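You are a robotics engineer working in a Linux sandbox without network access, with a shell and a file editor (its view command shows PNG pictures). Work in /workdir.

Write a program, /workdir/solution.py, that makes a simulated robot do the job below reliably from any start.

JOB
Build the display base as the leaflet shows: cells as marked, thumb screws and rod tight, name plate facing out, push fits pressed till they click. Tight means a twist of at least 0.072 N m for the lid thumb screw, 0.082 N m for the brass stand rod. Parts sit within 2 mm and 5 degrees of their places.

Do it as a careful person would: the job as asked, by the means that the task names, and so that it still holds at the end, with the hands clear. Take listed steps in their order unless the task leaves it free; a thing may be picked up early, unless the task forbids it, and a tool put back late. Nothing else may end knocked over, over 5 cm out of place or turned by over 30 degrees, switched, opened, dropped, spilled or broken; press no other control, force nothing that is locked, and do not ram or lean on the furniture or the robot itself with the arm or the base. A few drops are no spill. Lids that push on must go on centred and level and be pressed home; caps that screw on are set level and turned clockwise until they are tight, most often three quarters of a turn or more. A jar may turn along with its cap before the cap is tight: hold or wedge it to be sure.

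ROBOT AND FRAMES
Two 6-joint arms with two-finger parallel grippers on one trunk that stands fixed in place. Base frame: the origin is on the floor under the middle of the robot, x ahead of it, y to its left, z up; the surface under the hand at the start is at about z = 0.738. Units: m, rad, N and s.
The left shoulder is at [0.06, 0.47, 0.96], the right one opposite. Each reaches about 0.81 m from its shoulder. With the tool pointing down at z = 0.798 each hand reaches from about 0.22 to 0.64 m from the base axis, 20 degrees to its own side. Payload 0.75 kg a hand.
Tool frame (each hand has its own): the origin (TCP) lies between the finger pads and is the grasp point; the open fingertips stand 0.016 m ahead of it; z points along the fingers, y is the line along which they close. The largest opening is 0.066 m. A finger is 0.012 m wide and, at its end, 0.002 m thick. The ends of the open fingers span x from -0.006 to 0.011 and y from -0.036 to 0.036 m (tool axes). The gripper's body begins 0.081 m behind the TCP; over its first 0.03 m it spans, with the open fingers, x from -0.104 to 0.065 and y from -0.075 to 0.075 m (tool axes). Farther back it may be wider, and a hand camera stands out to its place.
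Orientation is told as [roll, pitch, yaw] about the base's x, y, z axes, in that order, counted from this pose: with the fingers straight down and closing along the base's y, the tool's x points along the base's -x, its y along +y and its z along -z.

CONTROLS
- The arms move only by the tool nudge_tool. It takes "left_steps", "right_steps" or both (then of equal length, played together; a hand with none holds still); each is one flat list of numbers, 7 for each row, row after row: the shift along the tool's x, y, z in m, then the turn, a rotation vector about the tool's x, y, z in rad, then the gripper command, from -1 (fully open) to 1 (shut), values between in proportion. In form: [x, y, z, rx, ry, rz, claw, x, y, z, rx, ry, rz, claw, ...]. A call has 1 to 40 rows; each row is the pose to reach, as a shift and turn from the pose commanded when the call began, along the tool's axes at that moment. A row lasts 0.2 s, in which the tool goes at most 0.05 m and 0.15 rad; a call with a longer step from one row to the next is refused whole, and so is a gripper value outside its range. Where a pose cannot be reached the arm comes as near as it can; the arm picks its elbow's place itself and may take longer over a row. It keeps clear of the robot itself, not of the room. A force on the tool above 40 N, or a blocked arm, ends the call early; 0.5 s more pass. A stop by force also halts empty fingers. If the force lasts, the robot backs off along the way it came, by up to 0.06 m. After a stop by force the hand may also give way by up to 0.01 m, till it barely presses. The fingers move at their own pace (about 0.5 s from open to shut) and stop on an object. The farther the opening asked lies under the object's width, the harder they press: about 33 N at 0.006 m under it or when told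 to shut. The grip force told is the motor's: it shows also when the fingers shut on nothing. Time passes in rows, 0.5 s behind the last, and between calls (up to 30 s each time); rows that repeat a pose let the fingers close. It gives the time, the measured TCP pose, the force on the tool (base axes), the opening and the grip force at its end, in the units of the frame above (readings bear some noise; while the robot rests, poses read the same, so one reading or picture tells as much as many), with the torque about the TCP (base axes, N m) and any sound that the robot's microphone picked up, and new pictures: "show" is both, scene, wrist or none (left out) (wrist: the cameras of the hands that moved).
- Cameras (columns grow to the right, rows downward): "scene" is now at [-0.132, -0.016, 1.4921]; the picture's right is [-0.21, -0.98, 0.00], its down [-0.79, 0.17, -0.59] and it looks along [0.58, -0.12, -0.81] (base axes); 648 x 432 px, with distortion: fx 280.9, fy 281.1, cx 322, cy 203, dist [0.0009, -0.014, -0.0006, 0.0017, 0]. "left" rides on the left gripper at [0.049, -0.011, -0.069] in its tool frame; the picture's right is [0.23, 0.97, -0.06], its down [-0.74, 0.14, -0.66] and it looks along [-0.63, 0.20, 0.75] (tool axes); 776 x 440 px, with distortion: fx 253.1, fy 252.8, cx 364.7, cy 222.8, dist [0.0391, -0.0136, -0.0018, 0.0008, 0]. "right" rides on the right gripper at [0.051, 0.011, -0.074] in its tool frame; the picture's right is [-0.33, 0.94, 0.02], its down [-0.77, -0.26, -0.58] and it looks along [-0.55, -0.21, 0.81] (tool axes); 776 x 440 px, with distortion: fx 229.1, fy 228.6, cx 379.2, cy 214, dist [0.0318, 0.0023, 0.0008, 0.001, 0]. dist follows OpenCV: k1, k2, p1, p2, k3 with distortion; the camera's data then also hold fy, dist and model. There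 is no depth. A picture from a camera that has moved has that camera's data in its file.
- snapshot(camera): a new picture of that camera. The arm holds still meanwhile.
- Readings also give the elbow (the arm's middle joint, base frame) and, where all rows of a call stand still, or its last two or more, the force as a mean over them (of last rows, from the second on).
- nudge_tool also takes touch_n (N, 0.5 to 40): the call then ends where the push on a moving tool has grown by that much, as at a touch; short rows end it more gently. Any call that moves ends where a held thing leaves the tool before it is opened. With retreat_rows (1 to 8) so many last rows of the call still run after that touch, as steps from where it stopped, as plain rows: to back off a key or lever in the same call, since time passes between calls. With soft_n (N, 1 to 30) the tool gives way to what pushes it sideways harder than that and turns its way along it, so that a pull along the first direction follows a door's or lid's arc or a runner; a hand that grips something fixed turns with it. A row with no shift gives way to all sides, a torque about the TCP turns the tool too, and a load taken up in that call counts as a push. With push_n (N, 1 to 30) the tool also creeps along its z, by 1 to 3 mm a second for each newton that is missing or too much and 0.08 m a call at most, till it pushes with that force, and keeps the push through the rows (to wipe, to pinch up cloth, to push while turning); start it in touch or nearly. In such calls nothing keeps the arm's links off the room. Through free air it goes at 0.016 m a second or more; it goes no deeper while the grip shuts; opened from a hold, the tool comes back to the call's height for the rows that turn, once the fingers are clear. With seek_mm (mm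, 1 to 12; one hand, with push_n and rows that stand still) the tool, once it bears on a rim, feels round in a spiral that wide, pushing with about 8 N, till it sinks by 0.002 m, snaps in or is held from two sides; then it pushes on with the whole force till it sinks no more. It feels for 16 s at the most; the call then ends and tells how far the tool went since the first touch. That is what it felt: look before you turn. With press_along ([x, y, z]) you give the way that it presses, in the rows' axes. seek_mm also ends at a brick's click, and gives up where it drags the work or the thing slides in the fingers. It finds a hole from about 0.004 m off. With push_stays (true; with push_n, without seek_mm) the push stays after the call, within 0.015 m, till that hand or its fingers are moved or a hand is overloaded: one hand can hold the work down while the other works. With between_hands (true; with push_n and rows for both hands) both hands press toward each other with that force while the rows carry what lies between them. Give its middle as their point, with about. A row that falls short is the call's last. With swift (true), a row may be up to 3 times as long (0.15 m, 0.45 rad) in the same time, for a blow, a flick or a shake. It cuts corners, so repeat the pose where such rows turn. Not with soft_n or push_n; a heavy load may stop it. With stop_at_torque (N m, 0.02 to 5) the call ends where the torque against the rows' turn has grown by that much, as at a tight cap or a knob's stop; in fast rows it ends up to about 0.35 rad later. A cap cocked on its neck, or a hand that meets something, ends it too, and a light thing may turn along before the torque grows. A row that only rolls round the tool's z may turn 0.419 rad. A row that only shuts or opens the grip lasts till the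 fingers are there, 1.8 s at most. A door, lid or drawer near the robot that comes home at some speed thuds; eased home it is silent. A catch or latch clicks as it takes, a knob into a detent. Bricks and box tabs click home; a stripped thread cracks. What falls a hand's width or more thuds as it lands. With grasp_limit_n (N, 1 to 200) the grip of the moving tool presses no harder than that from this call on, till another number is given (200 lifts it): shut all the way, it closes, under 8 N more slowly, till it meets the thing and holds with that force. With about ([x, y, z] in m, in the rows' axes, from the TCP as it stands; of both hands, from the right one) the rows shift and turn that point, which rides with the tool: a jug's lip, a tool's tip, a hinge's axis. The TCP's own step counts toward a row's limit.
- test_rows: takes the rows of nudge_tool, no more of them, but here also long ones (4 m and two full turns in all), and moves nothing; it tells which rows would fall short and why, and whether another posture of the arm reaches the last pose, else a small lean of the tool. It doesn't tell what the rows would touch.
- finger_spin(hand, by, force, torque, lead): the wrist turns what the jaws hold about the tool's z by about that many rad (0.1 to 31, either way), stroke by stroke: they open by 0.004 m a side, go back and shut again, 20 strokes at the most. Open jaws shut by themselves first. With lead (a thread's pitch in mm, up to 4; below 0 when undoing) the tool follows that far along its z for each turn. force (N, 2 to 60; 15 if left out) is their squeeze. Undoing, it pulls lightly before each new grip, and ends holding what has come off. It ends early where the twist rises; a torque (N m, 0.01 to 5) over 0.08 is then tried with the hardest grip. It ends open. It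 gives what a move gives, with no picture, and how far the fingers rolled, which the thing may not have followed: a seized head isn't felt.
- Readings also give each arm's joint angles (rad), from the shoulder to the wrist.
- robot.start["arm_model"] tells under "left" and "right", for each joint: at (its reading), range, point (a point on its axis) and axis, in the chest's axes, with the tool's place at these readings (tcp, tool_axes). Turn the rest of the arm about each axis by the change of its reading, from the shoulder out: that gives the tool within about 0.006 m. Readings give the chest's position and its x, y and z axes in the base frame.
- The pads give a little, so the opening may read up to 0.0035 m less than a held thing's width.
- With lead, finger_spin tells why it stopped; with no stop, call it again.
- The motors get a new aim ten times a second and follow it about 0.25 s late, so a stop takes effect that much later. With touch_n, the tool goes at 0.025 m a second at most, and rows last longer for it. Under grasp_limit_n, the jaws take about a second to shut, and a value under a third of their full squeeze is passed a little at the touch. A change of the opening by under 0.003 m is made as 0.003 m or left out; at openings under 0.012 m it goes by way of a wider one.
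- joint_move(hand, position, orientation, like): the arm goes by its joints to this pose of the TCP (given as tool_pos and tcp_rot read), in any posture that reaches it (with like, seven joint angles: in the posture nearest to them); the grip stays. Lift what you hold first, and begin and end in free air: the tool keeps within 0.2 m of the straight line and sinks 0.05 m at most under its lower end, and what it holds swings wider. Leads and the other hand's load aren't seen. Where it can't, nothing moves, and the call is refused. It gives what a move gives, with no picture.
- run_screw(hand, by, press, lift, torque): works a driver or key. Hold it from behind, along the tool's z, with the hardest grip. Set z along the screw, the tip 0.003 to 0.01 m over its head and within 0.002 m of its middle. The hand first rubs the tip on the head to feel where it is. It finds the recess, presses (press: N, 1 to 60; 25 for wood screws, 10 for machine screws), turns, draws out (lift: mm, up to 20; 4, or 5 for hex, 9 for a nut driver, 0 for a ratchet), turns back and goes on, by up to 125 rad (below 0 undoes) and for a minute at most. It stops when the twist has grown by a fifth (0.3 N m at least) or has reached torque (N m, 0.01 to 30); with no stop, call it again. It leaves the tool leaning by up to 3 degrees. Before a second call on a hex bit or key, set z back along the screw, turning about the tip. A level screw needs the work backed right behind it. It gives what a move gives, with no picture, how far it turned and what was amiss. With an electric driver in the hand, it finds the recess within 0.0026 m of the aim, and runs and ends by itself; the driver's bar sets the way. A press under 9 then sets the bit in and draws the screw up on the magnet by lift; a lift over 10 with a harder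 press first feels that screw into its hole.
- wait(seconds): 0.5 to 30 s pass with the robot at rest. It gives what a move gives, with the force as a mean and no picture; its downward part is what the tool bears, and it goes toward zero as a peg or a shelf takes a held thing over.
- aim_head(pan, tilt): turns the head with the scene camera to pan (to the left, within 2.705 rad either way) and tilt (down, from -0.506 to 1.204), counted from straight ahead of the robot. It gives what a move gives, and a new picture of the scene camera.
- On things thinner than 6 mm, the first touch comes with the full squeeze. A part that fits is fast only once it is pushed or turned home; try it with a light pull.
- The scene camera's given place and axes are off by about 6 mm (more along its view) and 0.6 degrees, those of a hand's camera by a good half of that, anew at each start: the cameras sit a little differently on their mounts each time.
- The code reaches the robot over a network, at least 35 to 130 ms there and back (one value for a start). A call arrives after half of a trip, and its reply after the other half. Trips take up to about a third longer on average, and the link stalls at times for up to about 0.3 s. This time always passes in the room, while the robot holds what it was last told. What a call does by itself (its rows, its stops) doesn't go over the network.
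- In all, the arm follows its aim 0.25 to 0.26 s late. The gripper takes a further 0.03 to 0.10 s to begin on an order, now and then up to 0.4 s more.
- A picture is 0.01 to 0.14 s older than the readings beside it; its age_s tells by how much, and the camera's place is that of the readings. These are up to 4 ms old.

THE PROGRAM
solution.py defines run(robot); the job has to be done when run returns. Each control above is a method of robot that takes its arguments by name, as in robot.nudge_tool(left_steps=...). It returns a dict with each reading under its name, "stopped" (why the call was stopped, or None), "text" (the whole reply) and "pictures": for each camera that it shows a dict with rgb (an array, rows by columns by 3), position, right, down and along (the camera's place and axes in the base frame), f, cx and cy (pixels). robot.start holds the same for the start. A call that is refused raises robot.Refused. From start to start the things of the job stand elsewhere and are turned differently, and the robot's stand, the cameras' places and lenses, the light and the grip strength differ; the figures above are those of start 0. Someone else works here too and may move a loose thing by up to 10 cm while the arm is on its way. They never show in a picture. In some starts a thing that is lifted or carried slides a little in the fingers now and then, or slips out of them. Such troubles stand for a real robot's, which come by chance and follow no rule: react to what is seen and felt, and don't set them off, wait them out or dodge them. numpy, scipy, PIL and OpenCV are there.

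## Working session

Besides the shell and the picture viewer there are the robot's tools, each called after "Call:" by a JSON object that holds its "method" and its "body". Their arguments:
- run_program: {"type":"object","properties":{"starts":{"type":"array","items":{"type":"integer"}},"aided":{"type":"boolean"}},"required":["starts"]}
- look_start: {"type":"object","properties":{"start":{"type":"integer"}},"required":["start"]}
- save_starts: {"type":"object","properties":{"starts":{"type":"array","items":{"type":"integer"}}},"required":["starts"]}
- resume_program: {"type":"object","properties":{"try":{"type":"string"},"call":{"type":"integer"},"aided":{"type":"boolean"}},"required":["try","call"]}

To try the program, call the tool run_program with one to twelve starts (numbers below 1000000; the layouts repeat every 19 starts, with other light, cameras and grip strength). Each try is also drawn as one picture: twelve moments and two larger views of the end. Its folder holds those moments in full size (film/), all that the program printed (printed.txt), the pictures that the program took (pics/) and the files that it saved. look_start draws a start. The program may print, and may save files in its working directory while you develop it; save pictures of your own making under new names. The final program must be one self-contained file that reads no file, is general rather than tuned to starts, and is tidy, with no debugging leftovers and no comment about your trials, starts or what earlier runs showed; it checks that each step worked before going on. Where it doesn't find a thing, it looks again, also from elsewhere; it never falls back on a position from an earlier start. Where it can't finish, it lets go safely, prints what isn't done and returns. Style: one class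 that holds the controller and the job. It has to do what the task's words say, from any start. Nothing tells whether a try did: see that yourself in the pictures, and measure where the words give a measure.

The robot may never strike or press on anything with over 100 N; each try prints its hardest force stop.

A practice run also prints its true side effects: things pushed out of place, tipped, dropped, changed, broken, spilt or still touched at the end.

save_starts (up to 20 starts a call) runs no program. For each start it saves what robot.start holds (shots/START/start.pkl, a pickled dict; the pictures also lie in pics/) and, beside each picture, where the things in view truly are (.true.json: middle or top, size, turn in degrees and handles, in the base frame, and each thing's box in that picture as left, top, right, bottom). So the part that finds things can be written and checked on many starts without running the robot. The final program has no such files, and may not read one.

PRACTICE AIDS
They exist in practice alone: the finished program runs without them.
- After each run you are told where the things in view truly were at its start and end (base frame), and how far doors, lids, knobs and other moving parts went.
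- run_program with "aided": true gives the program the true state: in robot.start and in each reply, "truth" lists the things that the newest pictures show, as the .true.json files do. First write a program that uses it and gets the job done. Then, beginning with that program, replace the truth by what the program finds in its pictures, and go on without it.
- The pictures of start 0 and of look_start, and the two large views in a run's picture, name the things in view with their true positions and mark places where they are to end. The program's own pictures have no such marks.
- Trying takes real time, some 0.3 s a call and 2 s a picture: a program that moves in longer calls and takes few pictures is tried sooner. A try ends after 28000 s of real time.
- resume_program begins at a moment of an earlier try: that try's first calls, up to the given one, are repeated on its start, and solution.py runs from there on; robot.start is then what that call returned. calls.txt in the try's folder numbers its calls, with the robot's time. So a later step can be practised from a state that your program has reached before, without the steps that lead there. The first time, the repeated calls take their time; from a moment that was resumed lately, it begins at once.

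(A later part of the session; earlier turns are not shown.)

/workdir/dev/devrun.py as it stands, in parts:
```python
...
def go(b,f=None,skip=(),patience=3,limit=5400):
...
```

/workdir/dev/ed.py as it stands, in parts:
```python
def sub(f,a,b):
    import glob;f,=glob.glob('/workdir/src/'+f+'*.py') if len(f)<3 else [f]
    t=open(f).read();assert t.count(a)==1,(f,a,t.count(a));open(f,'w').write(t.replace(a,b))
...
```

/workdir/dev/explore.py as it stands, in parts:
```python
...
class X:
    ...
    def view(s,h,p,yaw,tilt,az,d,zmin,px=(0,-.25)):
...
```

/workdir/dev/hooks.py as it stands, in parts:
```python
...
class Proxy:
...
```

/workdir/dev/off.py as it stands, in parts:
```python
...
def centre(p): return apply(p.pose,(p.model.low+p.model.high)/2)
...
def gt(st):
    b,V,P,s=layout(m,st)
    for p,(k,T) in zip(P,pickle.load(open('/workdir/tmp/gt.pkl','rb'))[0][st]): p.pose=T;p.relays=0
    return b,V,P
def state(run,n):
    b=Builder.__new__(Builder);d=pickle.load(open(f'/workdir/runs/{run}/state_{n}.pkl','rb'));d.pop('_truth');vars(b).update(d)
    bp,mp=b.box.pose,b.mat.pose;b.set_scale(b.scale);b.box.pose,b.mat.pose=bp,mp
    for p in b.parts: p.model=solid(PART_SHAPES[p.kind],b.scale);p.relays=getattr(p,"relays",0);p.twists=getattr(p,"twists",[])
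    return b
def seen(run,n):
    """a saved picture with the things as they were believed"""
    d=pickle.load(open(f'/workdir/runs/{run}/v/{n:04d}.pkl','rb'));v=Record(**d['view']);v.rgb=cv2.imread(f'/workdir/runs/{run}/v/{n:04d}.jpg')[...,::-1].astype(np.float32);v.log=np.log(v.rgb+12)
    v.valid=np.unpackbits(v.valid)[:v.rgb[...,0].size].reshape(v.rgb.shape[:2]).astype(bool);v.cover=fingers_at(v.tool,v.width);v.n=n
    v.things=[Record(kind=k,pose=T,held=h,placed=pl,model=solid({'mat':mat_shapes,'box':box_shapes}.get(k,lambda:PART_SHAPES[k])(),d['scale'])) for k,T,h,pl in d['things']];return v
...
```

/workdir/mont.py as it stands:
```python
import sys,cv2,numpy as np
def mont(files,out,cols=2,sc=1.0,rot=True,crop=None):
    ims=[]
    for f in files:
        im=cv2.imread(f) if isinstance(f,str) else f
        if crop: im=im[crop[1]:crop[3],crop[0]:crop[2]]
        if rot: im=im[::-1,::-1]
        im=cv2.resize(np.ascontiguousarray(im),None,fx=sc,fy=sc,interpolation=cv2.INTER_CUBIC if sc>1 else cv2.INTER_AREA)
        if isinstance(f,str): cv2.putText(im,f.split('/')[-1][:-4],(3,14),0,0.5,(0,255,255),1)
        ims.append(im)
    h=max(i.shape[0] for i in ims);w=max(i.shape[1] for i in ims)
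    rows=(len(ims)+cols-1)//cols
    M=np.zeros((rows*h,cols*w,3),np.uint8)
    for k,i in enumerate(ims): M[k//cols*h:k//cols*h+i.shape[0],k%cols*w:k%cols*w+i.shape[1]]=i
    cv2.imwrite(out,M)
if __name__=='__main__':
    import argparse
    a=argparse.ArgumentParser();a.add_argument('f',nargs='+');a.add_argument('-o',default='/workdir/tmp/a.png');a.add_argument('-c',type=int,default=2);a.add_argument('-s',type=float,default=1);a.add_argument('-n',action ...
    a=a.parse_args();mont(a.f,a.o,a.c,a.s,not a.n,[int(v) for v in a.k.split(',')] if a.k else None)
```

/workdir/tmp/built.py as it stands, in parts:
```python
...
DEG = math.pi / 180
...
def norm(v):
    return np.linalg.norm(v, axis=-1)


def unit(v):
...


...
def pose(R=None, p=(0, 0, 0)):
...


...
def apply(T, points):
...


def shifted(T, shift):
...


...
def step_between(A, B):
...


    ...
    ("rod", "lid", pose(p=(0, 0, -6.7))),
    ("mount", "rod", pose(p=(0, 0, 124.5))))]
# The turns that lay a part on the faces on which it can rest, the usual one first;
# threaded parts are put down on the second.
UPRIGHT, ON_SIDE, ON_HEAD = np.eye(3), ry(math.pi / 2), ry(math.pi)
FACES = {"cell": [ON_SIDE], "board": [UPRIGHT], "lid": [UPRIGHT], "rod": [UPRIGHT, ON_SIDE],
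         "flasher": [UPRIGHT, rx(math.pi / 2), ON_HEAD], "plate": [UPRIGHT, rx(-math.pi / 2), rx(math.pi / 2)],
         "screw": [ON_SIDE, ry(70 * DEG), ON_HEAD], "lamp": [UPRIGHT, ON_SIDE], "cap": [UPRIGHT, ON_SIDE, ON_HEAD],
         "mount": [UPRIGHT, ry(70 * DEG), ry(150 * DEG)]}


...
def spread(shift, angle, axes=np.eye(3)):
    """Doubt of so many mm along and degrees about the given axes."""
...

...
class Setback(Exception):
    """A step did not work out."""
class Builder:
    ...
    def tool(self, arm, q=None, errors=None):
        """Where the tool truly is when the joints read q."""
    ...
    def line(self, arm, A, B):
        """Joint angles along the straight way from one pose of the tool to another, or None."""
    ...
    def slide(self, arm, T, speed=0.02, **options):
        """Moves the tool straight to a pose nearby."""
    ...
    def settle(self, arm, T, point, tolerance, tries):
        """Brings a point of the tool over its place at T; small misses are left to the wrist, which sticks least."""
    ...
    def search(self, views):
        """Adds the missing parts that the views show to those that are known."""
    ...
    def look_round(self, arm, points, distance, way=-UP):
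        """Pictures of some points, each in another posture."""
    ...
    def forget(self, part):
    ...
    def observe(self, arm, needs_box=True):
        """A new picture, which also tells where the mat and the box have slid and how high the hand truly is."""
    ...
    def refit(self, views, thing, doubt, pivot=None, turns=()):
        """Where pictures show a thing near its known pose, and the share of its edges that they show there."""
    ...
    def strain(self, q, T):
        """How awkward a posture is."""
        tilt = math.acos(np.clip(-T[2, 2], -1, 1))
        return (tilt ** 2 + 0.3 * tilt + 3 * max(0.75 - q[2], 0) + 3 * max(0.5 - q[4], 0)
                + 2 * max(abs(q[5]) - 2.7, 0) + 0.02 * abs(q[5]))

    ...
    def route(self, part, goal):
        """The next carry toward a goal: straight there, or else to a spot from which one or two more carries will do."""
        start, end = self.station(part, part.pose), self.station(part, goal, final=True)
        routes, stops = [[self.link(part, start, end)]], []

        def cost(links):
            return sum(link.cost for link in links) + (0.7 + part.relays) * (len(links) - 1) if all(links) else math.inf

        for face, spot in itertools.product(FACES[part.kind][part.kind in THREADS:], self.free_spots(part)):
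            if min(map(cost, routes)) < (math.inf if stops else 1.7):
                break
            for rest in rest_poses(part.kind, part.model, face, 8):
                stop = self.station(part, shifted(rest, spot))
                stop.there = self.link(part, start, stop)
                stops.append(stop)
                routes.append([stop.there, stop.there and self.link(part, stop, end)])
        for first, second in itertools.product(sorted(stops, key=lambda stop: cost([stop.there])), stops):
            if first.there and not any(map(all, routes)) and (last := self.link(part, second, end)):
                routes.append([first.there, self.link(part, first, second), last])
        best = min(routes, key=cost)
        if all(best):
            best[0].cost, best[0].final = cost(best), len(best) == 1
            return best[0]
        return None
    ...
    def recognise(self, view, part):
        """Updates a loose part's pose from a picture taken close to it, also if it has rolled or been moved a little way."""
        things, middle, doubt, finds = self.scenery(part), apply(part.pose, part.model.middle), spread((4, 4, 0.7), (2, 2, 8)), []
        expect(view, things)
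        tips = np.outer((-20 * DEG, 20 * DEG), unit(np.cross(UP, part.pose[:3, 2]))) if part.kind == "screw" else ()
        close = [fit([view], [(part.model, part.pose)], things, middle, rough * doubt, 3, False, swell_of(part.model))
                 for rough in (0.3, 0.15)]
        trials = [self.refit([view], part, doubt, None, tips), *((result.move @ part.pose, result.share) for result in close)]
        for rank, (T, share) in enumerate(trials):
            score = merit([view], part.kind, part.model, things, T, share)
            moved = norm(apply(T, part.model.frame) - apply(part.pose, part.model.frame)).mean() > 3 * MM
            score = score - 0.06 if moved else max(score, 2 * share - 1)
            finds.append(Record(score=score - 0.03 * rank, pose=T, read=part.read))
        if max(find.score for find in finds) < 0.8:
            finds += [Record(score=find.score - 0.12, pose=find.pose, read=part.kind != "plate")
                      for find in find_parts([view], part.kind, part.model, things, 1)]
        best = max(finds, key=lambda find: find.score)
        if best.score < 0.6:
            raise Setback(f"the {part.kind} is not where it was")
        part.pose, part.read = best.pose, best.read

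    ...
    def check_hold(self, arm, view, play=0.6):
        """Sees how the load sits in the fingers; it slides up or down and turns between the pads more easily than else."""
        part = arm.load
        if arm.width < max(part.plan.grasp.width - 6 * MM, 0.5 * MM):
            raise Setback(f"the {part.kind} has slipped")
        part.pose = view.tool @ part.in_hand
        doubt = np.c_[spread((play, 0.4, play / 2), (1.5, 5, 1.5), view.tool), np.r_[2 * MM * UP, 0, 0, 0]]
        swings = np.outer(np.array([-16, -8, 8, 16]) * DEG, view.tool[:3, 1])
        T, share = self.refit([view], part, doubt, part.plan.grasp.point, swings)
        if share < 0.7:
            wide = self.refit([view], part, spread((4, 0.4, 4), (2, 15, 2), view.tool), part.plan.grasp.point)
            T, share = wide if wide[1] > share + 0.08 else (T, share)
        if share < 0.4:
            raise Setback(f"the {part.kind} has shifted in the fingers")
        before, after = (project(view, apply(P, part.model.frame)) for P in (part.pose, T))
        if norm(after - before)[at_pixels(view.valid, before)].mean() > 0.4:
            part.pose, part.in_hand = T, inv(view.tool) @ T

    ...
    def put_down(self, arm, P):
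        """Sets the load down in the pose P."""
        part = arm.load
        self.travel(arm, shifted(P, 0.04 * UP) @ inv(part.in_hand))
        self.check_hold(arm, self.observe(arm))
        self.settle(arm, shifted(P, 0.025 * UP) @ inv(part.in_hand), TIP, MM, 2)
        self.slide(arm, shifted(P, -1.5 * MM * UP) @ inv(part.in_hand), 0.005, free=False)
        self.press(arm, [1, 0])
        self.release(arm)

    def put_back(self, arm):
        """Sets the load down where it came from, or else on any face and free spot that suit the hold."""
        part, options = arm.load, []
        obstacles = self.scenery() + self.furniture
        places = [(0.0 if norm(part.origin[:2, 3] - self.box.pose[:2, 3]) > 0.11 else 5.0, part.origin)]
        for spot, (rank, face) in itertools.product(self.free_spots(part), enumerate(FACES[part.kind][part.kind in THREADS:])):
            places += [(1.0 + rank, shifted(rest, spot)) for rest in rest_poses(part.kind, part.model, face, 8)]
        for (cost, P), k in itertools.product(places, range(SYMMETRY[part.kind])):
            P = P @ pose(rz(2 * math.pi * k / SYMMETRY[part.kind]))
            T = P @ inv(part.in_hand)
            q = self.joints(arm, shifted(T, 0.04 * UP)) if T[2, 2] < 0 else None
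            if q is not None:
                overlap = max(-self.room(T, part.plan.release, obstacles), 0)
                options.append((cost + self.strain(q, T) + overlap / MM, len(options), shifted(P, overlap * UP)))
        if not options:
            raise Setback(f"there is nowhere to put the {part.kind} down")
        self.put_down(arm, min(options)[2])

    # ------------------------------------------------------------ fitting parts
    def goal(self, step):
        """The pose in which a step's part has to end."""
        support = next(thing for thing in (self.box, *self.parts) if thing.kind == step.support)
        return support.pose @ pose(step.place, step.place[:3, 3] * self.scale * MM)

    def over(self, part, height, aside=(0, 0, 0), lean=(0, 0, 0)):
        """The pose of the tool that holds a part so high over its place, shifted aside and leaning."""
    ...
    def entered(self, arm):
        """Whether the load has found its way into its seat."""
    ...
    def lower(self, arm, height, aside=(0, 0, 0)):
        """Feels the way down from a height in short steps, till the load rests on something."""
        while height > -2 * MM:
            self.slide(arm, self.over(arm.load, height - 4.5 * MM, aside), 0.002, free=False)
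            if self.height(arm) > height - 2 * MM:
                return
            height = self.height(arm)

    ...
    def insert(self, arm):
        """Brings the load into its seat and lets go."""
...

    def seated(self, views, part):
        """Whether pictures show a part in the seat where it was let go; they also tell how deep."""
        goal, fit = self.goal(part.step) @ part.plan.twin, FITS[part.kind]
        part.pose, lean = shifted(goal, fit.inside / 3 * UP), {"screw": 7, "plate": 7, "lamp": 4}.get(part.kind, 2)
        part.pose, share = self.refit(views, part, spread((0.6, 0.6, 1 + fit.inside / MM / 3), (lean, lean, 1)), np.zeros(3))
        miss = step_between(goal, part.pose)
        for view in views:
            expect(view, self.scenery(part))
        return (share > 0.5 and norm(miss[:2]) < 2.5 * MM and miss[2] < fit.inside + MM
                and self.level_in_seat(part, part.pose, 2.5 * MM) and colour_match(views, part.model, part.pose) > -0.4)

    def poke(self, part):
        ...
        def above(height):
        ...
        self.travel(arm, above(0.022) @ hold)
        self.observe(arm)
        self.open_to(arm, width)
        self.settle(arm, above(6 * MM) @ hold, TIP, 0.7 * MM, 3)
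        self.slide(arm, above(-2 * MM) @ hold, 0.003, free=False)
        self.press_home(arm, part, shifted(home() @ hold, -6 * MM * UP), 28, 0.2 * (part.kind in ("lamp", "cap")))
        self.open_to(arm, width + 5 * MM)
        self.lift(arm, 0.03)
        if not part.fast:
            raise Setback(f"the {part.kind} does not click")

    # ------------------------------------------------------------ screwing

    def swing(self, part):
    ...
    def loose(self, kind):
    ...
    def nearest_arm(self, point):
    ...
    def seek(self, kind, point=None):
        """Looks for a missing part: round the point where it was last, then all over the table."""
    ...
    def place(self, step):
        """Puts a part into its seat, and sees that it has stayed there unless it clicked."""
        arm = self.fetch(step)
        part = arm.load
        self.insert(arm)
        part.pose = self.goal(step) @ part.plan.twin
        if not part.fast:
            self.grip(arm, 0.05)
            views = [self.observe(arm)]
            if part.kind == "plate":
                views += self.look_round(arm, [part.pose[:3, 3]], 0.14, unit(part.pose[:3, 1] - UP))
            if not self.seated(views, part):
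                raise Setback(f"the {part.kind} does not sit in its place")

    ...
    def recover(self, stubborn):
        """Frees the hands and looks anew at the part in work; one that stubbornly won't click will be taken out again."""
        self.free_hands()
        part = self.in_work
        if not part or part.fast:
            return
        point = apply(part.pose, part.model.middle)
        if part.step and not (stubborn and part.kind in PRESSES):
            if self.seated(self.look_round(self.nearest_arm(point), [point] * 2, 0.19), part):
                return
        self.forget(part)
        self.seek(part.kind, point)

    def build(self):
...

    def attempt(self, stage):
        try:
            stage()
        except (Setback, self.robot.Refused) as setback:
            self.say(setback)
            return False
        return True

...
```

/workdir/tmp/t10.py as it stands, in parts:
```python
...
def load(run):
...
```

```bash
cd /workdir && export OMP_NUM_THREADS=1 OPENBLAS_NUM_THREADS=1 && sed -n 68,211p src/e_find.py
```

```text
    view.tints = TINTS.astype(np.float32)
    for name, affected in (("mat", slice(None)), ("table", STUFF["table"])):
        sample = view.log[::2, ::2][(view.stuff == STUFF[name]) & (view.depth > 0) & (view.depth < 0.45)]
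        if len(sample) > 200:
            view.tints[affected] += np.median(sample, 0) - view.tints[STUFF[name]]


def expect_too(view, model, T):
    """Adds one more thing to what a view is expected to show."""
    frame = project(view, apply(T, model.frame))
    near = ((view.grid >= frame.min(0)) & (view.grid <= frame.max(0))).all(-1)
    depth, stuff = cast([(model, T)], view.pose[:3, 3], rays_through(view, view.grid[near]))[:2]
    view.stuff[near] = np.where(depth < view.depth[near], stuff, view.stuff[near])
    view.depth[near] = np.minimum(depth, view.depth[near])


def likeness(view, colours, stuff):
    """The log likelihood that log colours belong to a stuff."""
    red, green, blue = np.moveaxis(np.maximum(colours, colours[..., 1:2] - 1.1) - view.tints[stuff], -1, 0)
    odd = (np.stack([green, red - green, blue - green], -1) / VARIETY[stuff]) ** 2
    return -4 * np.log1p(odd.sum(-1) / 5) - np.log(VARIETY[stuff]).sum(-1)


def evidence(view, pixels, stuffs):
    """How much (-1 to 1) pixels speak for the likeliest of some stuffs rather than for what is expected there."""
    colours = at_pixels(view.log, pixels)
    best = np.max([likeness(view, colours, stuff) for stuff in stuffs], 0)
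    rival = np.maximum(likeness(view, colours, at_pixels(view.stuff, pixels / 2)), 0)
    return np.tanh((best - rival) / 3)


def in_sight(view, points, pixels):
    return at_pixels(view.depth, pixels / 2) > norm(points - view.pose[:3, 3]) - 4 * MM


def colour_match(views, model, T):
    """How much (-1 to 1) the pictures' colours speak for a part at the pose T."""
    marks = [np.zeros(3)]
    for view in views:
        frame = project(view, apply(T, model.frame))
        pixels = np.stack(np.meshgrid(*np.linspace(frame.min(0), frame.max(0), 26).T), -1).reshape(-1, 2)
        depth, stuff = cast([(model, T)], view.pose[:3, 3], rays_through(view, pixels))[:2]
        shown = (depth < at_pixels(view.depth, pixels / 2) + 2 * MM) & (stuff != STUFF["unknown"])
        marks.append(evidence(view, pixels[shown], [stuff[shown]]))
    return np.concatenate(marks).mean()


def coloured_spots(views, kind, model, things):
    """The places just above the known things at which all pictures show a part's main colour."""
    pitch, size = 3 * MM, np.sort(model.high - model.low)
    x, y = np.meshgrid(np.arange(-0.53, 0.53, pitch), np.arange(-0.23, 0.26, pitch))
    floor = np.stack([x, y, np.minimum(ground(things, np.stack([x, y, 0 * x], -1)), 0.04)], -1)
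    floor[..., 2] = ndimage.grey_opening(floor[..., 2], 13)
    points = floor + np.array(MAIN_COLOURS[kind][1])[:, None, None, None] * MM * UP
    total, count = np.zeros((2, *points.shape[:-1]), np.float32)
    for view in views:
        close = norm(floor[..., :2] - view.pose[:2, 3]) < 1.3 * view.pose[2, 3]
        pixels = project(view, points[:, close])
        seen = in_sight(view, points[:, close], pixels)
        total[:, close] += seen * at_pixels(view.marks, pixels / 2)
        count[:, close] += seen
    sure = np.maximum(total / (count + 0.4), 0).max(0)
    too_wide = ndimage.uniform_filter(sure, int((2 * size[1] + 0.02) / pitch)) > 0.45
    sure *= ~ndimage.maximum_filter(too_wide, int((2 * size[1] + 0.05) / pitch))
    blobs = ndimage.gaussian_filter(sure, 0.22 * size[1] / pitch) - ndimage.gaussian_filter(sure, size[1] / pitch)
    peaks = (blobs == ndimage.maximum_filter(blobs, 9)) & (blobs > 0.02)
    return floor[peaks][np.argsort(-blobs[peaks])[:10]]


def rough_pose(views, poses, model, body, spot, slack):
    """The pose near a spot in which points of a part cover the most pixels of their colour; slack lets it rise and lean."""
    random = np.random.default_rng(int(10 * slack))
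    extent = norm(np.ptp(apply(poses[0], model.frame), axis=0)[:2])
    sizes = np.array([0.17 * extent, 0.17 * extent, 5 * MM * slack, 5 * DEG * slack, 5 * DEG * slack, 15 * DEG])
    poses = np.array(poses) @ pose(p=model.middle)
    guesses = np.c_[random.normal(size=(1200, 6)), random.integers(len(poses), size=1200)]
    for jitter, keep in ((0.6, 25), (0.35, 12), (0.2, 8), (0.1, 5), (0, 1)):
        T = poses[guesses[:, 6].astype(int)]
        T[:, :3, :3] = Rotation.from_rotvec(guesses[:, 3:6] * sizes[3:]).as_matrix() @ T[:, :3, :3]
        T[:, :3, 3] += spot + guesses[:, :3] * sizes[:3]
        points = (body - model.middle) @ T[:, :3, :3].transpose(0, 2, 1) + T[:, None, :3, 3]
        score = sum(at_pixels(view.marks, project(view, points) / 2).mean(1) for view in views) / len(views)
        best = np.argsort(0.004 * (guesses[:, 2:5] ** 2).sum(1) - score)[:keep]
        guesses = np.r_[guesses[best], guesses[random.choice(best, 300)] + random.normal(size=(300, 7)) * np.r_[[jitter] * 6, 0]]
    return T[best[0]] @ pose(p=-model.middle), score[best[0]]


def merit(views, kind, model, things, T, share):
    """Scores a pose of a loose part by its edges, its colours and whether it rests on something; about 1 is sure."""
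    gap = 0 if kind == "rod" else gap_between([(model, T)], things, 0.01)
    return share + 0.5 * min(colour_match(views, model, T), 0.55) - 0.06 * max(abs(gap) / MM - 1.2, 0)


def part_at(views, kind, model, things, spot):
    """The best pose for a part near a spot, with its score."""
    body = np.concatenate([wire_frame(shape) for shape in PART_SHAPES[kind] if shape.stuff in MAIN_COLOURS[kind][0]])
    body = (body.mean(0) + (body - body.mean(0)) * np.random.default_rng(0).uniform(0.7, 1, (len(body), 1))) * model.unit
    body = np.random.default_rng(0).permutation(body)[:70]
    best = Record(score=0.0, pose=None)
    for slack, (number, face) in itertools.product((0.2, 1.0, 0.7), enumerate(FACES[kind])):
        guess, hint = rough_pose(views, rest_poses(kind, model, face, 24), model, body, spot, slack)
        middle = apply(guess, model.middle)
        doubt = spread((2.5, 2.5, 3.5 * slack), (6 * slack, 6 * slack, 5))
        for yaw in () if hint < -0.2 else (0,) if SYMMETRY[kind] > 1 and abs(face[2, 2]) > 0.99 else (0, math.pi):
            T = pose(turn(yaw * guess[:3, :3] @ face[2]), middle) @ pose(p=-middle) @ guess
            for rough in (1, 0.4):
                result = fit(views, [(model, T)], things, middle, rough * doubt, 2.5, swell=swell_of(model))
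                T = result.move @ T
                if result.share < 0.35:
                    break
            else:
                score = merit(views, kind, model, things, T, result.share) - 0.1 * bool(number)
                if score > best.score + 0.02:
                    best = Record(score=score, pose=T)
        if best.score > 1.08 or (slack == 1 and number == len(FACES[kind]) - 1 and best.score < 0.3):
            break
    return best


def find_parts(views, kind, model, things, wanted):
    """Up to so many loose parts of one kind among the things that the views expect, the surest first."""
    for view in views:
        view.marks = evidence(view, view.grid, [STUFF[name] for name in MAIN_COLOURS[kind][0]]) * (view.depth > 0)
        if kind == "plate":
            view.marks = (view.marks + 2 * ndimage.maximum_filter(view.marks, 3)) / 3
    chosen = []
    for spot in coloured_spots(views, kind, model, things):
        above = spot + MAIN_COLOURS[kind][1][-1] * MM * UP
        near = sorted((view for view in views if in_sight(view, above, project(view, above))),
                      key=lambda view: norm(view.pose[:3, 3] - spot))[:7]
        find = near and part_at(near, kind, model, things, spot)
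        if find and find.score:
            rivals = [other for other in chosen if gap_between([(model, find.pose)], [(model, other.pose)], MM) < -1.2 * MM
                      or norm(apply(find.pose, model.middle) - apply(other.pose, model.middle)) < 0.01]
            if all(find.score > other.score for other in rivals):
                chosen = [other for other in chosen if not any(other is rival for rival in rivals)] + [find]
        if sum(find.score > 1 for find in chosen) >= wanted:
            break
    return sorted(chosen, key=lambda find: -find.score)


SURVEY_SPOTS = ((60, -20), (20, 100), (30, -120), (190, -110), (330, -110), (420, -20), (320, 80), (170, 90), (80, 0))
```

```bash
cd /workdir && export OMP_NUM_THREADS=1 OPENBLAS_NUM_THREADS=1 && cat > tmp/y3.py <<'E'
import sys;sys.path.insert(0,'/workdir/dev')
from off import *
np.set_printoptions(precision=1,suppress=True)
b=state('039_start45',649)
V=[seen('039_start45',n) for n in (640,647,649)]
for kind in ('plate','lamp','cap','screw'):
    p=[p for p in b.parts if p.kind==kind][0];b.forget(p);n=len(b.parts)
    b.search(V)
    print(kind,[(step_between(p.pose@pose(p=p.model.middle),q.pose@pose(p=p.model.middle))*U) for q in b.parts[n:]])
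    b.parts=b.parts[:n]+[p]
E
python tmp/y3.py
```

```text
plate [array([-0.4, -0.3,  1. ,  0.2,  0.3, -0. ])]
lamp [array([ -0.4,   0.4,   0.6,   2.2,  -0.4, -30.6])]
cap [array([  0.6,   0.2,  -0.3,  -0. ,  -1.2, -18.5])]
screw [array([  11.6,    1.9,   -0.9,   82.4,   10.4, -153.9])]
```

```bash
cd /workdir && export OMP_NUM_THREADS=1 OPENBLAS_NUM_THREADS=1 && python - <<'E'
import pickle,numpy as np
G=pickle.load(open('/workdir/tmp/gt.pkl','rb'))[0]
for kind in ('screw','lamp','cap','flasher','mount','board','cell','lid','rod','plate'):
    print(kind)
    out=[]
    for st in sorted(G):
        out.append(f'{st}:'+' '.join('(%.0f,%.0f,%.0f,%.0f°)'%(*T[:3,3]*1e3,np.degrees(np.arccos(T[2,2]))) for k,T in G[st] if k==kind))
    print('  '.join(out) if kind in('screw','flasher','mount','cap','plate') else '')
E
```

```text
screw
0:(256,-67,7,88°) (169,-111,7,88°)  1:(125,-87,7,88°) (-149,-14,8,89°)  2:(199,-36,7,87°) (167,-146,7,86°)  3:(121,-105,7,90°) (191,-143,7,90°)  4:(319,-56,7,89°) (300,-164,7,88°)  5:(266,-55,8,90°) (206,-134,8,90°)  6:(291,-107,7,89°) (260,-158,7,90°)  7:(156,-163,8,88°) (189,-65,8,90°)  8:(-180,-16,7,89°) (176,-94,7,91°)  9:(326,-22,6,88°) (189,-150,7,90°)  10:(337,21,7,87°) (218,-143,7,89°)  11:(243,-67,7,89°) (165,-135,7,89°)  12:(166,-138,7,91°) (333,-71,8,90°)  13:(350,-104,7,89°) (205,-85,7,89°)  14:(312,-50,7,89°) (271,-136,8,89°)  15:(228,-89,7,89°) (107,15,7,89°)  16:(30,-172,6,88°) (211,-62,7,89°)  17:(202,-90,7,89°) (175,-124,8,92°)  18:(105,-152,8,90°) (285,-35,7,88°)
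lamp

cap
0:(131,-137,1,1°)  1:(153,-147,1,1°)  2:(-351,-11,1,0°)  3:(213,-64,1,1°)  4:(-312,-117,0,1°)  5:(301,-76,1,1°)  6:(160,-106,1,1°)  7:(-408,103,-8,0°)  8:(-379,44,0,89°)  9:(-373,151,-9,1°)  10:(-300,-2,1,1°)  11:(292,-114,1,0°)  12:(245,-144,1,1°)  13:(110,-132,0,3°)  14:(191,-126,1,2°)  15:(281,-78,1,1°)  16:(-407,48,-8,1°)  17:(-358,-105,0,1°)  18:(-137,-134,1,0°)
flasher
0:(-321,-147,0,1°)  1:(-318,-4,0,1°)  2:(-366,33,0,1°)  3:(-305,-124,0,1°)  4:(-166,7,0,0°)  5:(-268,1,0,1°)  6:(-287,53,0,1°)  7:(-155,-68,-0,0°)  8:(-405,117,-8,1°)  9:(-236,-142,0,1°)  10:(-273,50,1,2°)  11:(-374,136,-8,1°)  12:(-144,-79,0,1°)  13:(-337,-60,0,0°)  14:(-374,-53,-0,1°)  15:(-357,-139,0,1°)  16:(-354,11,-1,2°)  17:(-239,-133,0,0°)  18:(-369,74,0,1°)
mount
0:(-333,117,0,1°)  1:(-257,107,0,1°)  2:(25,109,1,2°)  3:(-320,151,-8,1°)  4:(-54,148,-8,1°)  5:(-353,102,0,1°)  6:(-53,105,0,1°)  7:(-120,97,0,0°)  8:(-131,151,-8,1°)  9:(-131,116,0,1°)  10:(-53,148,-8,1°)  11:(-116,143,-8,1°)  12:(94,110,0,1°)  13:(-49,148,-8,0°)  14:(-160,142,-8,1°)  15:(-85,99,1,0°)  16:(-228,146,-8,0°)  17:(-128,121,0,0°)  18:(-233,74,0,0°)
board

cell

lid

rod

plate
0:(231,-136,1,2°)  1:(223,-107,0,1°)  2:(237,-140,1,0°)  3:(232,-125,-0,0°)  4:(247,-135,0,2°)  5:(255,-133,1,2°)  6:(226,-123,0,0°)  7:(255,-140,0,1°)  8:(218,-125,0,1°)  9:(228,-111,-1,1°)  10:(236,-121,1,3°)  11:(228,-111,-0,1°)  12:(234,-99,0,2°)  13:(237,-116,-0,1°)  14:(222,-87,0,1°)  15:(227,-120,-1,5°)  16:(239,-130,-1,2°)  17:(239,-117,-1,1°)  18:(255,-127,-1,1°)
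```

```bash
cd /workdir && cat dev/ed.py && PYTHONPATH=dev python - <<'E'
from ed import *
# reach margin
sub('o','''        return (tilt ** 2 + 0.3 * tilt + 3 * max(0.75 - q[2], 0) + 3 * max(0.5 - q[4], 0)
''','''        return (tilt ** 2 + 0.3 * tilt + 3 * max(0.75 - q[2], 0) + 12 * max(0.63 - q[2], 0) + 3 * max(0.5 - q[4], 0)
''')
# faces
sub('c','''# The turns that lay a part on the faces on which it can rest, the usual one first;
# threaded parts are put down on the second.
''','''# The turns that lay a part on the faces on which it may be found, the usual one first, and on which it can be put down.
''')
sub('c','''"screw": [ON_SIDE, ry(70 * DEG), ON_HEAD], "lamp": [UPRIGHT, ON_SIDE], "cap": [UPRIGHT, ON_SIDE, ON_HEAD],
         "mount": [UPRIGHT, ry(70 * DEG), ry(150 * DEG)]}
''','''"screw": [ON_SIDE, ry(70 * DEG), ON_HEAD, UPRIGHT], "lamp": [UPRIGHT, ON_SIDE],
         "cap": [UPRIGHT, ON_SIDE, ON_HEAD], "mount": [UPRIGHT, ry(70 * DEG), ry(150 * DEG)]}
RESTS = {**FACES, "screw": FACES["screw"][1:3], "rod": [ON_SIDE]}
''')
sub('c','''    ("mount", "rod", pose(p=(0, 0, 124.5))))]
''','''    ("mount", "rod", pose(p=(0, 0, 124.5))))]
ROD_IN_STAND = Record(kind="rod", support="mat", place=pose(p=(*ROD_STAND, 2.4)))
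''')
sub('o','FACES[part.kind][part.kind in THREADS:]','RESTS[part.kind]')
sub('p','FACES[part.kind][part.kind in THREADS:]','RESTS[part.kind]')
sub('q','for thing in (self.box, *self.parts) if thing.kind == step.support','for thing in (self.mat, self.box, *self.parts) if thing.kind == step.support')
sub('p','''        """Sets the load down where it came from, or else on any face and free spot that suit the hold."""
        part, options = arm.load, []
''','''        """Sets the load down where it came from, or else on any face and free spot that suit the hold."""
        part, options = arm.load, []
        if part.kind == "rod" and part.origin[2, 2] > 0.7:
            part.plan.step, part.plan.final, part.plan.twin = ROD_IN_STAND, False, np.eye(4)
            return self.insert(arm)
''')
sub('p','''        self.put_down(arm, min(options)[2])
''','''        return self.put_down(arm, min(options)[2])
''')
sub('p','''        self.check_hold(arm, self.observe(arm))
        self.settle(arm, shifted(P, 0.025''','''        self.attempt(self.check_hold, arm, self.observe(arm))
        self.settle(arm, shifted(P, 0.025''')
sub('s','''    def attempt(self, stage):
        try:
            stage()
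''','''    def attempt(self, stage, *arguments):
        try:
            stage(*arguments)
''')
sub('q','''            self.check_hold(arm, self.observe(arm))
            if self.entered(arm):
                part.step = part.plan.step
''','''            if not part.fast:
                self.check_hold(arm, self.observe(arm))
            if self.entered(arm):
                part.step = part.plan.step if part.plan.final else None
''')
sub('q','''        while height > -2 * MM:
            self.slide(arm, self.over(arm.load, height - 4.5 * MM, aside), 0.002, free=False)
''','''        while height > -2 * MM and self.line(arm, self.tool(arm), T := self.over(arm.load, height - 4.5 * MM, aside)):
            self.slide(arm, T, 0.002, free=False)
''')
# plate
sub('p','''        doubt = np.c_[spread((play, 0.4, play / 2), (1.5, 5, 1.5), view.tool), np.r_[2 * MM * UP, 0, 0, 0]]
        swings = np.outer(np.array([-16, -8, 8, 16]) * DEG, view.tool[:3, 1])
''','''        doubt = np.c_[spread((play, 0.4, play / 2), (1.5, 5, 1.5), view.tool), np.r_[2 * MM * UP, 0, 0, 0]]
        swings = np.outer(np.array([-16, -8, 8, 16]) * DEG, view.tool[:3, 1]) if part.kind != "plate" else ()
''')
sub('s','''            views = [self.observe(arm)]
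            if part.kind == "plate":
                views += self.look_round(arm, [part.pose[:3, 3]], 0.14, unit(part.pose[:3, 1] - UP))
            if not self.seated(views, part):
''','''            if not self.seated(self.inspect(part) if part.kind == "plate" else [self.observe(arm)], part):
''')
sub('s','''        point = apply(part.pose, part.model.middle)
        if part.step and not (stubborn and part.kind in PRESSES):
            if self.seated(self.look_round(self.nearest_arm(point), [point] * 2, 0.19), part):
                return
        self.forget(part)
        self.seek(part.kind, point)
''','''        if not part.step or (stubborn and part.kind in PRESSES) or not self.seated(self.inspect(part), part):
            self.forget(part)
            self.seek(part.kind, apply(part.pose, part.model.middle))
''')
sub('q','''    def seated(self, views, part):
''','''    def inspect(self, part):
        """Pictures of a part in its seat; the thin plate has to be seen closely, from the front and from above."""
        seat = self.goal(part.step)
        point = apply(seat, part.model.middle)
        arm = self.nearest_arm(point)
        if part.kind == "plate":
            return self.look_round(arm, [point], 0.14, unit(seat[:3, 1] - UP)) + self.look_round(arm, [point], 0.14)
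        return self.look_round(arm, [point] * 2, 0.19)

    def seated(self, views, part):
''')
sub('q','''        return (share > 0.5 and norm(miss[:2]) < 2.5 * MM and miss[2] < fit.inside + MM
                and self.level''','''        upright = part.kind != "plate" or norm(miss[3:5]) < 4 * DEG
        return (share > 0.5 and norm(miss[:2]) < 2.5 * MM and miss[2] < fit.inside + MM and upright
                and self.level''')
# cap and lamp end for end
sub('p','''        tips = np.outer((-20 * DEG, 20 * DEG), unit(np.cross(UP, part.pose[:3, 2]))) if part.kind == "screw" else ()
''','''        tips = np.outer((-20 * DEG, 20 * DEG), unit(np.cross(UP, part.pose[:3, 2]))) if part.kind == "screw" else ()
        if part.kind in ("cap", "lamp") and abs(part.pose[2, 2]) < 0.5:
            tips = [math.pi * UP]
''')
E
cat > tmp/y4.py <<'E'
import sys;sys.path.insert(0,'/workdir/dev')
from off import *
np.set_printoptions(precision=1,suppress=True)
for st,n in ((513,516),(529,532),(529,549),(640,642),(640,644)):
    b=state('039_start46',st);v=seen('039_start46',n);v.arm=b.arms[v.arm]
    for t,u in zip((b.mat,b.box,*b.parts),v.things): assert t.kind==u.kind;t.pose=u.pose
    p=b.loose('cap')[0];P=p.pose
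    try: b.recognise(v,p)
    except Exception as e: print(e)
    print(n,P[:3,2],p.pose[:3,2],b.refit([v],p,spread(.5,1))[1])
E
export OMP_NUM_THREADS=1 OPENBLAS_NUM_THREADS=1; python tmp/y4.py; python tmp/y3.py
```

```text
def sub(f,a,b):
    import glob;f,=glob.glob('/workdir/src/'+f+'*.py') if len(f)<3 else [f]
    t=open(f).read();assert t.count(a)==1,(f,a,t.count(a));open(f,'w').write(t.replace(a,b))
def between(f,a,b,new):
    """replaces from the start of a up to the start of b"""
    import glob;f,=glob.glob('/workdir/src/'+f+'*.py') if len(f)<3 else [f]
    t=open(f).read();assert t.count(a)==1,(f,a,t.count(a));i=t.index(a);j=t.index(b,i+1) if b else len(t);open(f,'w').write(t[:i]+new+t[j:])
516 [0.1 1.  0. ] [-0.  1.  0.] 0.6486486486486487
532 [ 1. -0.  0.] [ 1. -0.  0.] 0.5799095943744043
549 [ 1. -0. -0.] [-1. -0.  0.] 0.8955223880597015
642 [ 1. -0.  0.] [-1.  0.  0.] 0.9310344827586207
644 [-1.  0.  0.] [-1.  0.  0.] 0.9344262295081968
plate [array([-0.4, -0.3,  1. ,  0.2,  0.3, -0. ])]
lamp [array([ -0.4,   0.4,   0.6,   2.2,  -0.4, -30.6])]
cap [array([  0.6,   0.2,  -0.3,  -0. ,  -1.2, -18.5])]
screw [array([  11.6,    1.9,   -0.9,   82.4,   10.4, -153.9])]
```

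```bash
cd /workdir && export OMP_NUM_THREADS=1 OPENBLAS_NUM_THREADS=1; (timeout 560 python tmp/u4.py 4 15 6 8 0 1 2 3 5 > tmp/o1.txt 2>&1 &  timeout 560 python tmp/u4.py 7 9 10 11 12 13 14 16 17 18 > tmp/o2.txt 2>&1; wait); cat tmp/o1.txt tmp/o2.txt; sed -n '/^def fit/,/^def swell/p' src/d_vision.py
```

```text
4 ce:r0.1+0,+0 ce:l0.7+0,+0>r0.0+0,+0 ce:l0.7-1,+0>r0.0+0,+0 bo:r0.0+0,+0 fl:r0.4+7,+7 li:r0.0+0,+0 sc:r2.0-1,-20>r1.1+40,-30 sc:r2.5+5,-12>l1.1+40,-30 la:r0.0-1,+0 la:r0.1+1,+0 ca:r0.9+31,+30 pl:r0.1+0,+0 ro:l2.2-52,-52 mo:r0.2-15,-15 58s
15 ce:l0.7+15,+15 ce:l1.4+23,+22 ce:l3.7-1,+0>l3.0-38,-38 bo:l1.4+8,+0>r0.6-22,-22 fl:l1.7+7,+7>r0.8-22,-22 li:r0.6-23,-22 sc:r2.0+14,-5>r1.0+47,-22 sc:r2.5-1,-20>l1.2+40,-30 la:l0.7-21,-22 la:r0.3-13,-15 ca:r0.1-7,-7 pl:r0.7+23,+22 ro:l0.7-30,-30 mo:l1.3-38,-38 52s
6 ce:r0.2-1,+0 ce:l1.0+6,+8>r0.1+0,+0 ce:l1.1+8,+8>r0.1+0,+0 bo:r1.4+38,+38 fl:l3.9-46,-45>r0.2+0,+0 li:r0.0+0,+0 sc:r1.9+7,-12>r1.0+47,-22 sc:r2.0+0,-20>r1.0+47,-22 la:r0.0-1,+0 la:r1.1+23,+22 ca:r0.0-1,+0 pl:r0.0+0,+0 ro:r2.3-53,-52 mo:r0.2-14,-15 71s
8 ce:r0.2+0,+0 ce:r0.4-8,-8 ce:l0.9+1,+0>r0.0+0,+0 bo:l1.6-22,-22>r0.4-15,-15 fl:l1.1-7,-7>r0.2+0,+0 li:r0.0+0,+0 sc:r1.8+44,-45 sc:r2.4-8,+12>r1.2+40,-30 la:r0.0+1,+0 la:r0.0+1,+0 ca:l1.8+44,-45>r0.0+0,+0 pl:r0.0+0,+0 ro:r2.1-52,-52 mo:r0.7-30,-30 37s
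0 ce:l0.6+22,+22 ce:r1.0+24,+22 ce:l1.4+0,+0>r0.5+15,+15 bo:l0.7+1,+0>r0.0+0,+0 fl:l1.1+0,+0>r0.2+0,+0 li:r0.0+0,+0 sc:r1.9+35,-52 sc:r2.1-2,-20>l1.0+40,-30 la:r0.2-15,-15 la:r0.7-31,-30 ca:r0.0+0,+0 pl:r0.1+0,+0 ro:l1.2-37,-38 mo:l1.4-45,-45 32s
1 ce:r0.0+0,+0 ce:l1.5-37,-38 ce:l1.2+0,+0>r0.4-8,-8 bo:l0.8+7,+0>r0.0+0,+0 fl:l1.8+30,+30>r0.2+0,+0 li:r0.0+0,+0 sc:r1.9+36,-52 sc:l1.8-7,+12>l1.0+40,-30 la:r0.1+8,+7 la:l0.7+0,+0>r0.0+0,+0 ca:r0.0+1,+0 pl:r0.0+1,+0 ro:l1.4-45,-45 mo:l1.5-45,-45 25s
2 ce:r0.1+0,+0 ce:l0.5+7,+8 ce:l1.3+7,+8>r0.4-8,-8 bo:l0.8-3,+7>r0.0+0,+0 fl:l1.6-22,-22>r0.2+0,+0 li:r0.0+0,+0 sc:r2.1-4,+12>r1.3+40,-30 sc:r2.1-11,+5>r1.2+40,-30 la:r0.3-15,-15 la:r0.0-1,+0 ca:l0.9-30,-30 pl:r0.0+0,+0 ro:l0.4-22,-22 mo:r0.2-16,-15 34s
3 ce:r0.3+8,+8 ce:l1.2+16,+15>r0.0+0,+0 ce:r1.4+29,+30 bo:l1.5-12,-15>r0.4-15,-15 fl:r0.9-24,-22 li:r0.0+0,+0 sc:r2.0+45,-45 sc:r2.4+0,-20>r1.1+40,-30 la:r0.0-1,+0 la:r0.1-7,-7 ca:r0.0+0,+0 pl:r0.1+0,+0 ro:l2.3-52,-52 mo:l0.9-15,-15>r0.0+0,+0 41s
5 ce:l0.3+7,+8 ce:l0.4+15,+15 ce:l0.8-22,-22 bo:l0.8-3,-7>r0.0+0,+0 fl:l1.2+8,+7>r0.3-7,-7 li:r0.1-8,-7 sc:r1.8+45,-45 sc:r2.0+37,-52 la:l0.5-24,-22 la:r0.1-5,-7 ca:r0.0+0,+0 pl:r0.1-8,-7 ro:l0.7-30,-30 mo:l0.7-29,-30 17s
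7 ce:l0.6+15,+15 ce:l0.8+23,+22 ce:l2.0+16,+15>r0.7-22,-22 bo:l0.7+0,+0>r0.0+0,+0 fl:r1.0+22,+22 li:r0.1-8,-7 sc:r1.7+45,-45 sc:r1.8+36,-52 la:r0.4-20,-22 la:r0.0+0,+0 ca:l1.3+37,+38 pl:r0.1-8,-7 ro:l1.0-30,-30 mo:l1.0-37,-38 36s
9 ce:l0.2+1,+0 ce:l0.2+0,+0 ce:l0.4+14,+15 bo:l0.9-18,-15 fl:l0.8-22,-22 li:r0.0+0,+0 sc:r2.0+43,-45 sc:r2.3+38,-52 la:r0.2-14,-15 la:r0.0-1,+0 ca:l0.4-15,-15 pl:r0.2+0,+0 ro:l0.2-15,-15 mo:l0.2-15,-15 22s
10 ce:l0.8+0,+0>r0.0+0,+0 ce:l0.8+1,+0>r0.0+0,+0 ce:l1.0+0,+0>r0.2+0,+0 bo:l0.8+7,+7>r0.0+0,+0 fl:l2.8-38,-38>r0.2+0,+0 li:r0.0+0,+0 sc:r1.9+44,-45 sc:r1.9-5,+12>r1.1+40,-30 la:r0.1-7,-7 la:r0.0+0,+0 ca:l0.9-7,-7>r0.0+0,+0 pl:r0.1+1,+0 ro:l2.0-53,-52 mo:r0.9-29,-30 61s
11 ce:l0.5-16,-15 ce:l0.9+0,+0>r0.0+0,+0 ce:l1.7-31,-30 bo:r0.4-19,-15 fl:l1.2-8,-7>r0.2+0,+0 li:r0.0+0,+0 sc:r2.2+29,-60 sc:r2.2+1,+20>l1.2+40,-30 la:r0.1-7,-7 la:l1.7-43,-45 ca:r0.1+0,+0 pl:r0.0+0,+0 ro:l0.7-30,-30 mo:l1.0-38,-38 28s
12 ce:l0.6+22,+22 ce:l1.0+0,+0>r0.2+0,+0 ce:l2.0-9,-8>r0.4-8,-8 bo:r0.9-29,-22 fl:r0.6-15,-15 li:r0.0+0,+0 sc:r1.8+45,-45 sc:r2.2-8,+12>r1.2+40,-30 la:r0.2-14,-15 la:l1.2-29,-30>r0.0+0,+0 ca:r0.0-1,+0 pl:r0.0+0,+0 ro:l1.0-37,-38 mo:r0.0+0,+0 32s
13 ce:l0.1+1,+0 ce:l0.2-2,+0 ce:l0.3+6,+8 bo:l1.0+33,+22 fl:l1.1+30,+30 li:r0.1-8,-7 sc:r1.9+37,-52 sc:r1.9+6,-12>r1.1+40,-30 la:l0.1+8,+7 la:r0.1+0,+0 ca:r0.0+1,+0 pl:r0.3-8,-7 ro:l0.4-15,-15 mo:l1.0-30,-30 15s
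14 ce:r0.2+0,+0 ce:l1.1-1,+0>r0.2+0,+0 ce:r1.2-19,-15 bo:l0.8+0,+0>r0.0+0,+0 fl:l1.0+0,+0>r0.2+0,+0 li:r0.0+0,+0 sc:r2.0+44,-45 sc:r2.2+1,+20>l1.3+40,-30 la:r0.2+8,+7 la:r1.3+36,+38 ca:r0.0+2,+0 pl:r0.0-1,+0 ro:l1.0-35,-38 mo:l1.0-37,-38 27s
16 ce:l0.7-21,-22 ce:l1.3-1,+0>r0.4-8,-8 ce:l1.3+2,+0>r0.5-15,-15 bo:l0.7+0,+0>r0.0+0,+0 fl:l2.2-30,-30>r0.2+0,+0 li:r0.0+0,+0 sc:r1.7+44,-45 sc:r1.9+5,-12>l1.0+40,-30 la:r0.2-14,-15 la:r0.0-1,+0 ca:l1.5-46,-45 pl:r0.1+1,+0 ro:l1.0-37,-38 mo:l1.1-38,-38 34s
17 ce:l0.7+22,+22 ce:l1.3-30,-30 ce:l0.9+1,+0>r0.1+0,+0 bo:l0.8-10,+0>r0.0+0,+0 fl:r0.6-15,-15 li:r0.0+0,+0 sc:r2.0+7,-12>r1.1+40,-30 sc:r2.0-2,+20>l1.1+40,-30 la:r0.1+0,+0 la:r0.0+2,+0 ca:l0.7+1,+0>r0.0+0,+0 pl:r0.0+0,+0 ro:l1.4-45,-45 mo:l1.4-45,-45 27s
18 ce:l0.7+23,+22 ce:r1.1+22,+22 ce:l1.6+8,+8>r0.4+8,+8 bo:l0.7+0,+0>r0.0+0,+0 fl:l1.6-22,-22>r0.2+0,+0 li:r0.0+0,+0 sc:r2.0-6,+12>r1.2+40,-30 sc:r2.0+8,-12>l1.1+40,-30 la:r0.2+5,+7 la:r0.0+0,+0 ca:r0.0+0,+0 pl:r0.2+0,+0 ro:l1.0-37,-38 mo:l1.0-37,-38 40s
def fit(views, things, others, pivot, doubt, spacing=4.0, search=True, swell=0.0):
    """Finds the common move of the things that lays their edges on those of the pictures.

    The columns of doubt are the moves (shift, turn about pivot) of one standard deviation each; the search
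    over their whole range uses the first five views. Things may look larger or smaller by the share swell
    without being taken for nearer or farther. Gives the move as a pose, the share of edges met, how closely
    they are met (0 to 1), their number and the covariance left.
    """
    size = doubt.shape[1] + 1
    state, weight = np.zeros(size), np.eye(size)
    result = Record(move=np.eye(4), share=0.0, closeness=0.0, count=0, covariance=doubt @ doubt.T)
    for reach, blurs in ((0, ()), (6, (3.0, 2.2, 1.6, 1.2)), (3, (1.2, 0.9, 0.7, 0.7)))[0 if search else 1:]:
        placed = [(model, result.move @ T) for model, T in things]
        seen = [(view, visible_edges(view, placed, others, spacing)) for view in (views if reach else views[:5])]
        seen = [(view, edges, pixel_flow(view, edges.point, apply(result.move, pivot)) @ block_diag(doubt, swell))
                for view, edges in seen if len(edges.pixel) >= 6]
        if not seen:
            result.share = result.closeness = 0.0
            return result
        if not reach:
            state = rough_step(seen)
        else:
            rows = [(np.einsum("nk,nkp->np", edges.normal, flow), edges.alone, *edge_candidates(view, edges, reach))
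                    for view, edges, flow in seen]
            across, alone, offsets, strengths = map(np.concatenate, zip(*rows))
            offsets += (across[:, :-1] @ state[:-1])[:, None]
            for blur in blurs:
                misses = offsets - (across @ state)[:, None]
                belief = strengths * np.exp(-0.5 * (misses / blur) ** 2)
                belief *= (np.where(alone, 1, 0.3) / (belief.sum(1) + 0.25) / (1.5 * blur) ** 2)[:, None]
                weight = (across.T * belief.sum(1)) @ across + np.eye(size)
                state = state + np.linalg.solve(weight, across.T @ (belief * misses).sum(1) - state)
            misses, clear = offsets - (across @ state)[:, None], np.minimum(2.5 * strengths, 1)
            result.share, result.count = (clear * (abs(misses) < 1.2)).max(1).mean(), len(misses)
            result.closeness = (clear * np.exp(-misses ** 2)).max(1).mean()
        result.move = stepped(pose(p=pivot), doubt @ state[:-1]) @ pose(p=-pivot)
    result.covariance = doubt @ np.linalg.inv(weight)[:-1, :-1] @ doubt.T
    return result


def swell_of(model):
```

```bash
cd /workdir && export OMP_NUM_THREADS=1 OPENBLAS_NUM_THREADS=1; cat > tmp/y5.py <<'E'
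import sys;sys.path.insert(0,'/workdir/dev')
from off import *
for st in map(int,sys.argv[1:]):
    b,V,P=gt(st);P=list(P);b.parts=[];t=time.time();b.search(V);out=[]
    for p in P:
        c=[q for q in b.parts if q.kind==p.kind]
        if not c: out.append('MISSING '+p.kind);continue
        q=min(c,key=lambda q:norm(centre(q)-centre(p)));d=norm(centre(q)-centre(p))*1e3;a=math.acos(np.clip(q.pose[:3,2]@p.pose[:3,2],-1,1))/DEG
        if d>2 or a>10: out.append('%s %.1f %.0f'%(p.kind,d,a))
    print(st,out,'%.0fs'%(time.time()-t),flush=True)
E
(timeout 560 python tmp/y5.py 0 1 2 3 4 5 6 7 8 > tmp/o1.txt 2>&1 &  timeout 560 python tmp/y5.py 9 10 11 12 13 14 15 16 17 18 > tmp/o2.txt 2>&1; wait); cat tmp/o1.txt tmp/o2.txt; cat dev/hooks.py
```

```text
0 [] 17s
1 ['lamp 1.2 11'] 12s
2 [] 18s
3 [] 30s
4 [] 33s
5 [] 38s
6 ['plate 3.1 16'] 29s
7 [] 21s
8 [] 25s
9 [] 35s
10 ['plate 2.0 3'] 46s
11 [] 20s
12 [] 20s
13 [] 28s
14 [] 14s
15 ['lamp 1.5 11'] 30s
16 [] 41s
17 [] 12s
18 [] 31s
"""development wrapper: builds the sources, logs calls, saves and restores the controller state"""
import glob,sys,time,pickle,os,types,json,traceback
os.environ['OMP_NUM_THREADS']=os.environ['OPENBLAS_NUM_THREADS']='1'
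def source(): return ''.join(open(f).read() for f in sorted(glob.glob('/workdir/src/*.py')))
def module(path=None):
    m=types.ModuleType('built');sys.modules['built']=m;t=source();path=path or '/workdir/tmp/built.py';open(path,'w').write(t)
    exec(compile(t,path,'exec'),m.__dict__);m.cv2.setNumThreads(1);m.np.set_printoptions(precision=2,suppress=True,linewidth=200);return m
class Proxy:
    def __init__(s,robot,n=0): s._r=robot;s.n=n;s.start=robot.start;s.Refused=robot.Refused;s.truth={};s.last=robot.start;s.wall=0;s.note(robot.start)
    def note(s,r):
        t=r.get('truth')
        if t:
            s.seen=t if isinstance(t,list) else t['things']
            for x in (t if isinstance(t,list) else t['things']):
                if 'size' in x:
                    L=s.truth.setdefault(x['name'],[]);L[:]=[u for u in L if sum((a-b)**2 for a,b in zip(u['centre'],x['centre']))>.01**2]+[x]
    def __getattr__(s,k):
        f=getattr(s._r,k)
        def g(**kw):
            t=time.time()
            try: r=f(**kw)
            finally: s.n+=1;s.wall+=time.time()-t
            s.note(r)
            if 'left_width' in r: s.last=r
            s.reply=r
            return r
        return g
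def log(*a):
    with open('log.txt','a') as f: print(*a,file=f)
def save(b,name=None):
    d={k:v for k,v in vars(b).items() if k!='robot'};d['_truth']=b.robot.truth
    pickle.dump(d,open(f'state_{name or b.robot.n}.pkl','wb'));log('saved',b.robot.n)
def restore(cls,robot,path,n):
    b=cls.__new__(cls);d=pickle.load(open(path,'rb'));b.robot=Proxy(robot,n);b.robot.truth=d.pop('_truth');vars(b).update(d);return b
```

```bash
cd /workdir && cat > solution.py <<'E'
import sys; sys.path.insert(0,'/workdir/dev')
from devrun import *
class Inj(Dev):
    doubts=2;rods=1
    def seated(s,views,part):
        r=super().seated(views,part)
        if part.kind=='plate' and s.doubts>0: s.doubts-=1;return False
        return r
    def insert(s,arm):
        if arm.load.kind=='rod' and s.rods>0: s.rods-=1;raise Setback('injected')
        super().insert(arm)
def run(robot): go(Inj(Proxy(robot)),patience=5,limit=3000,skip=('cell','board','flasher','screw','lamp','cap'))
E
```

```text
(no output)
```

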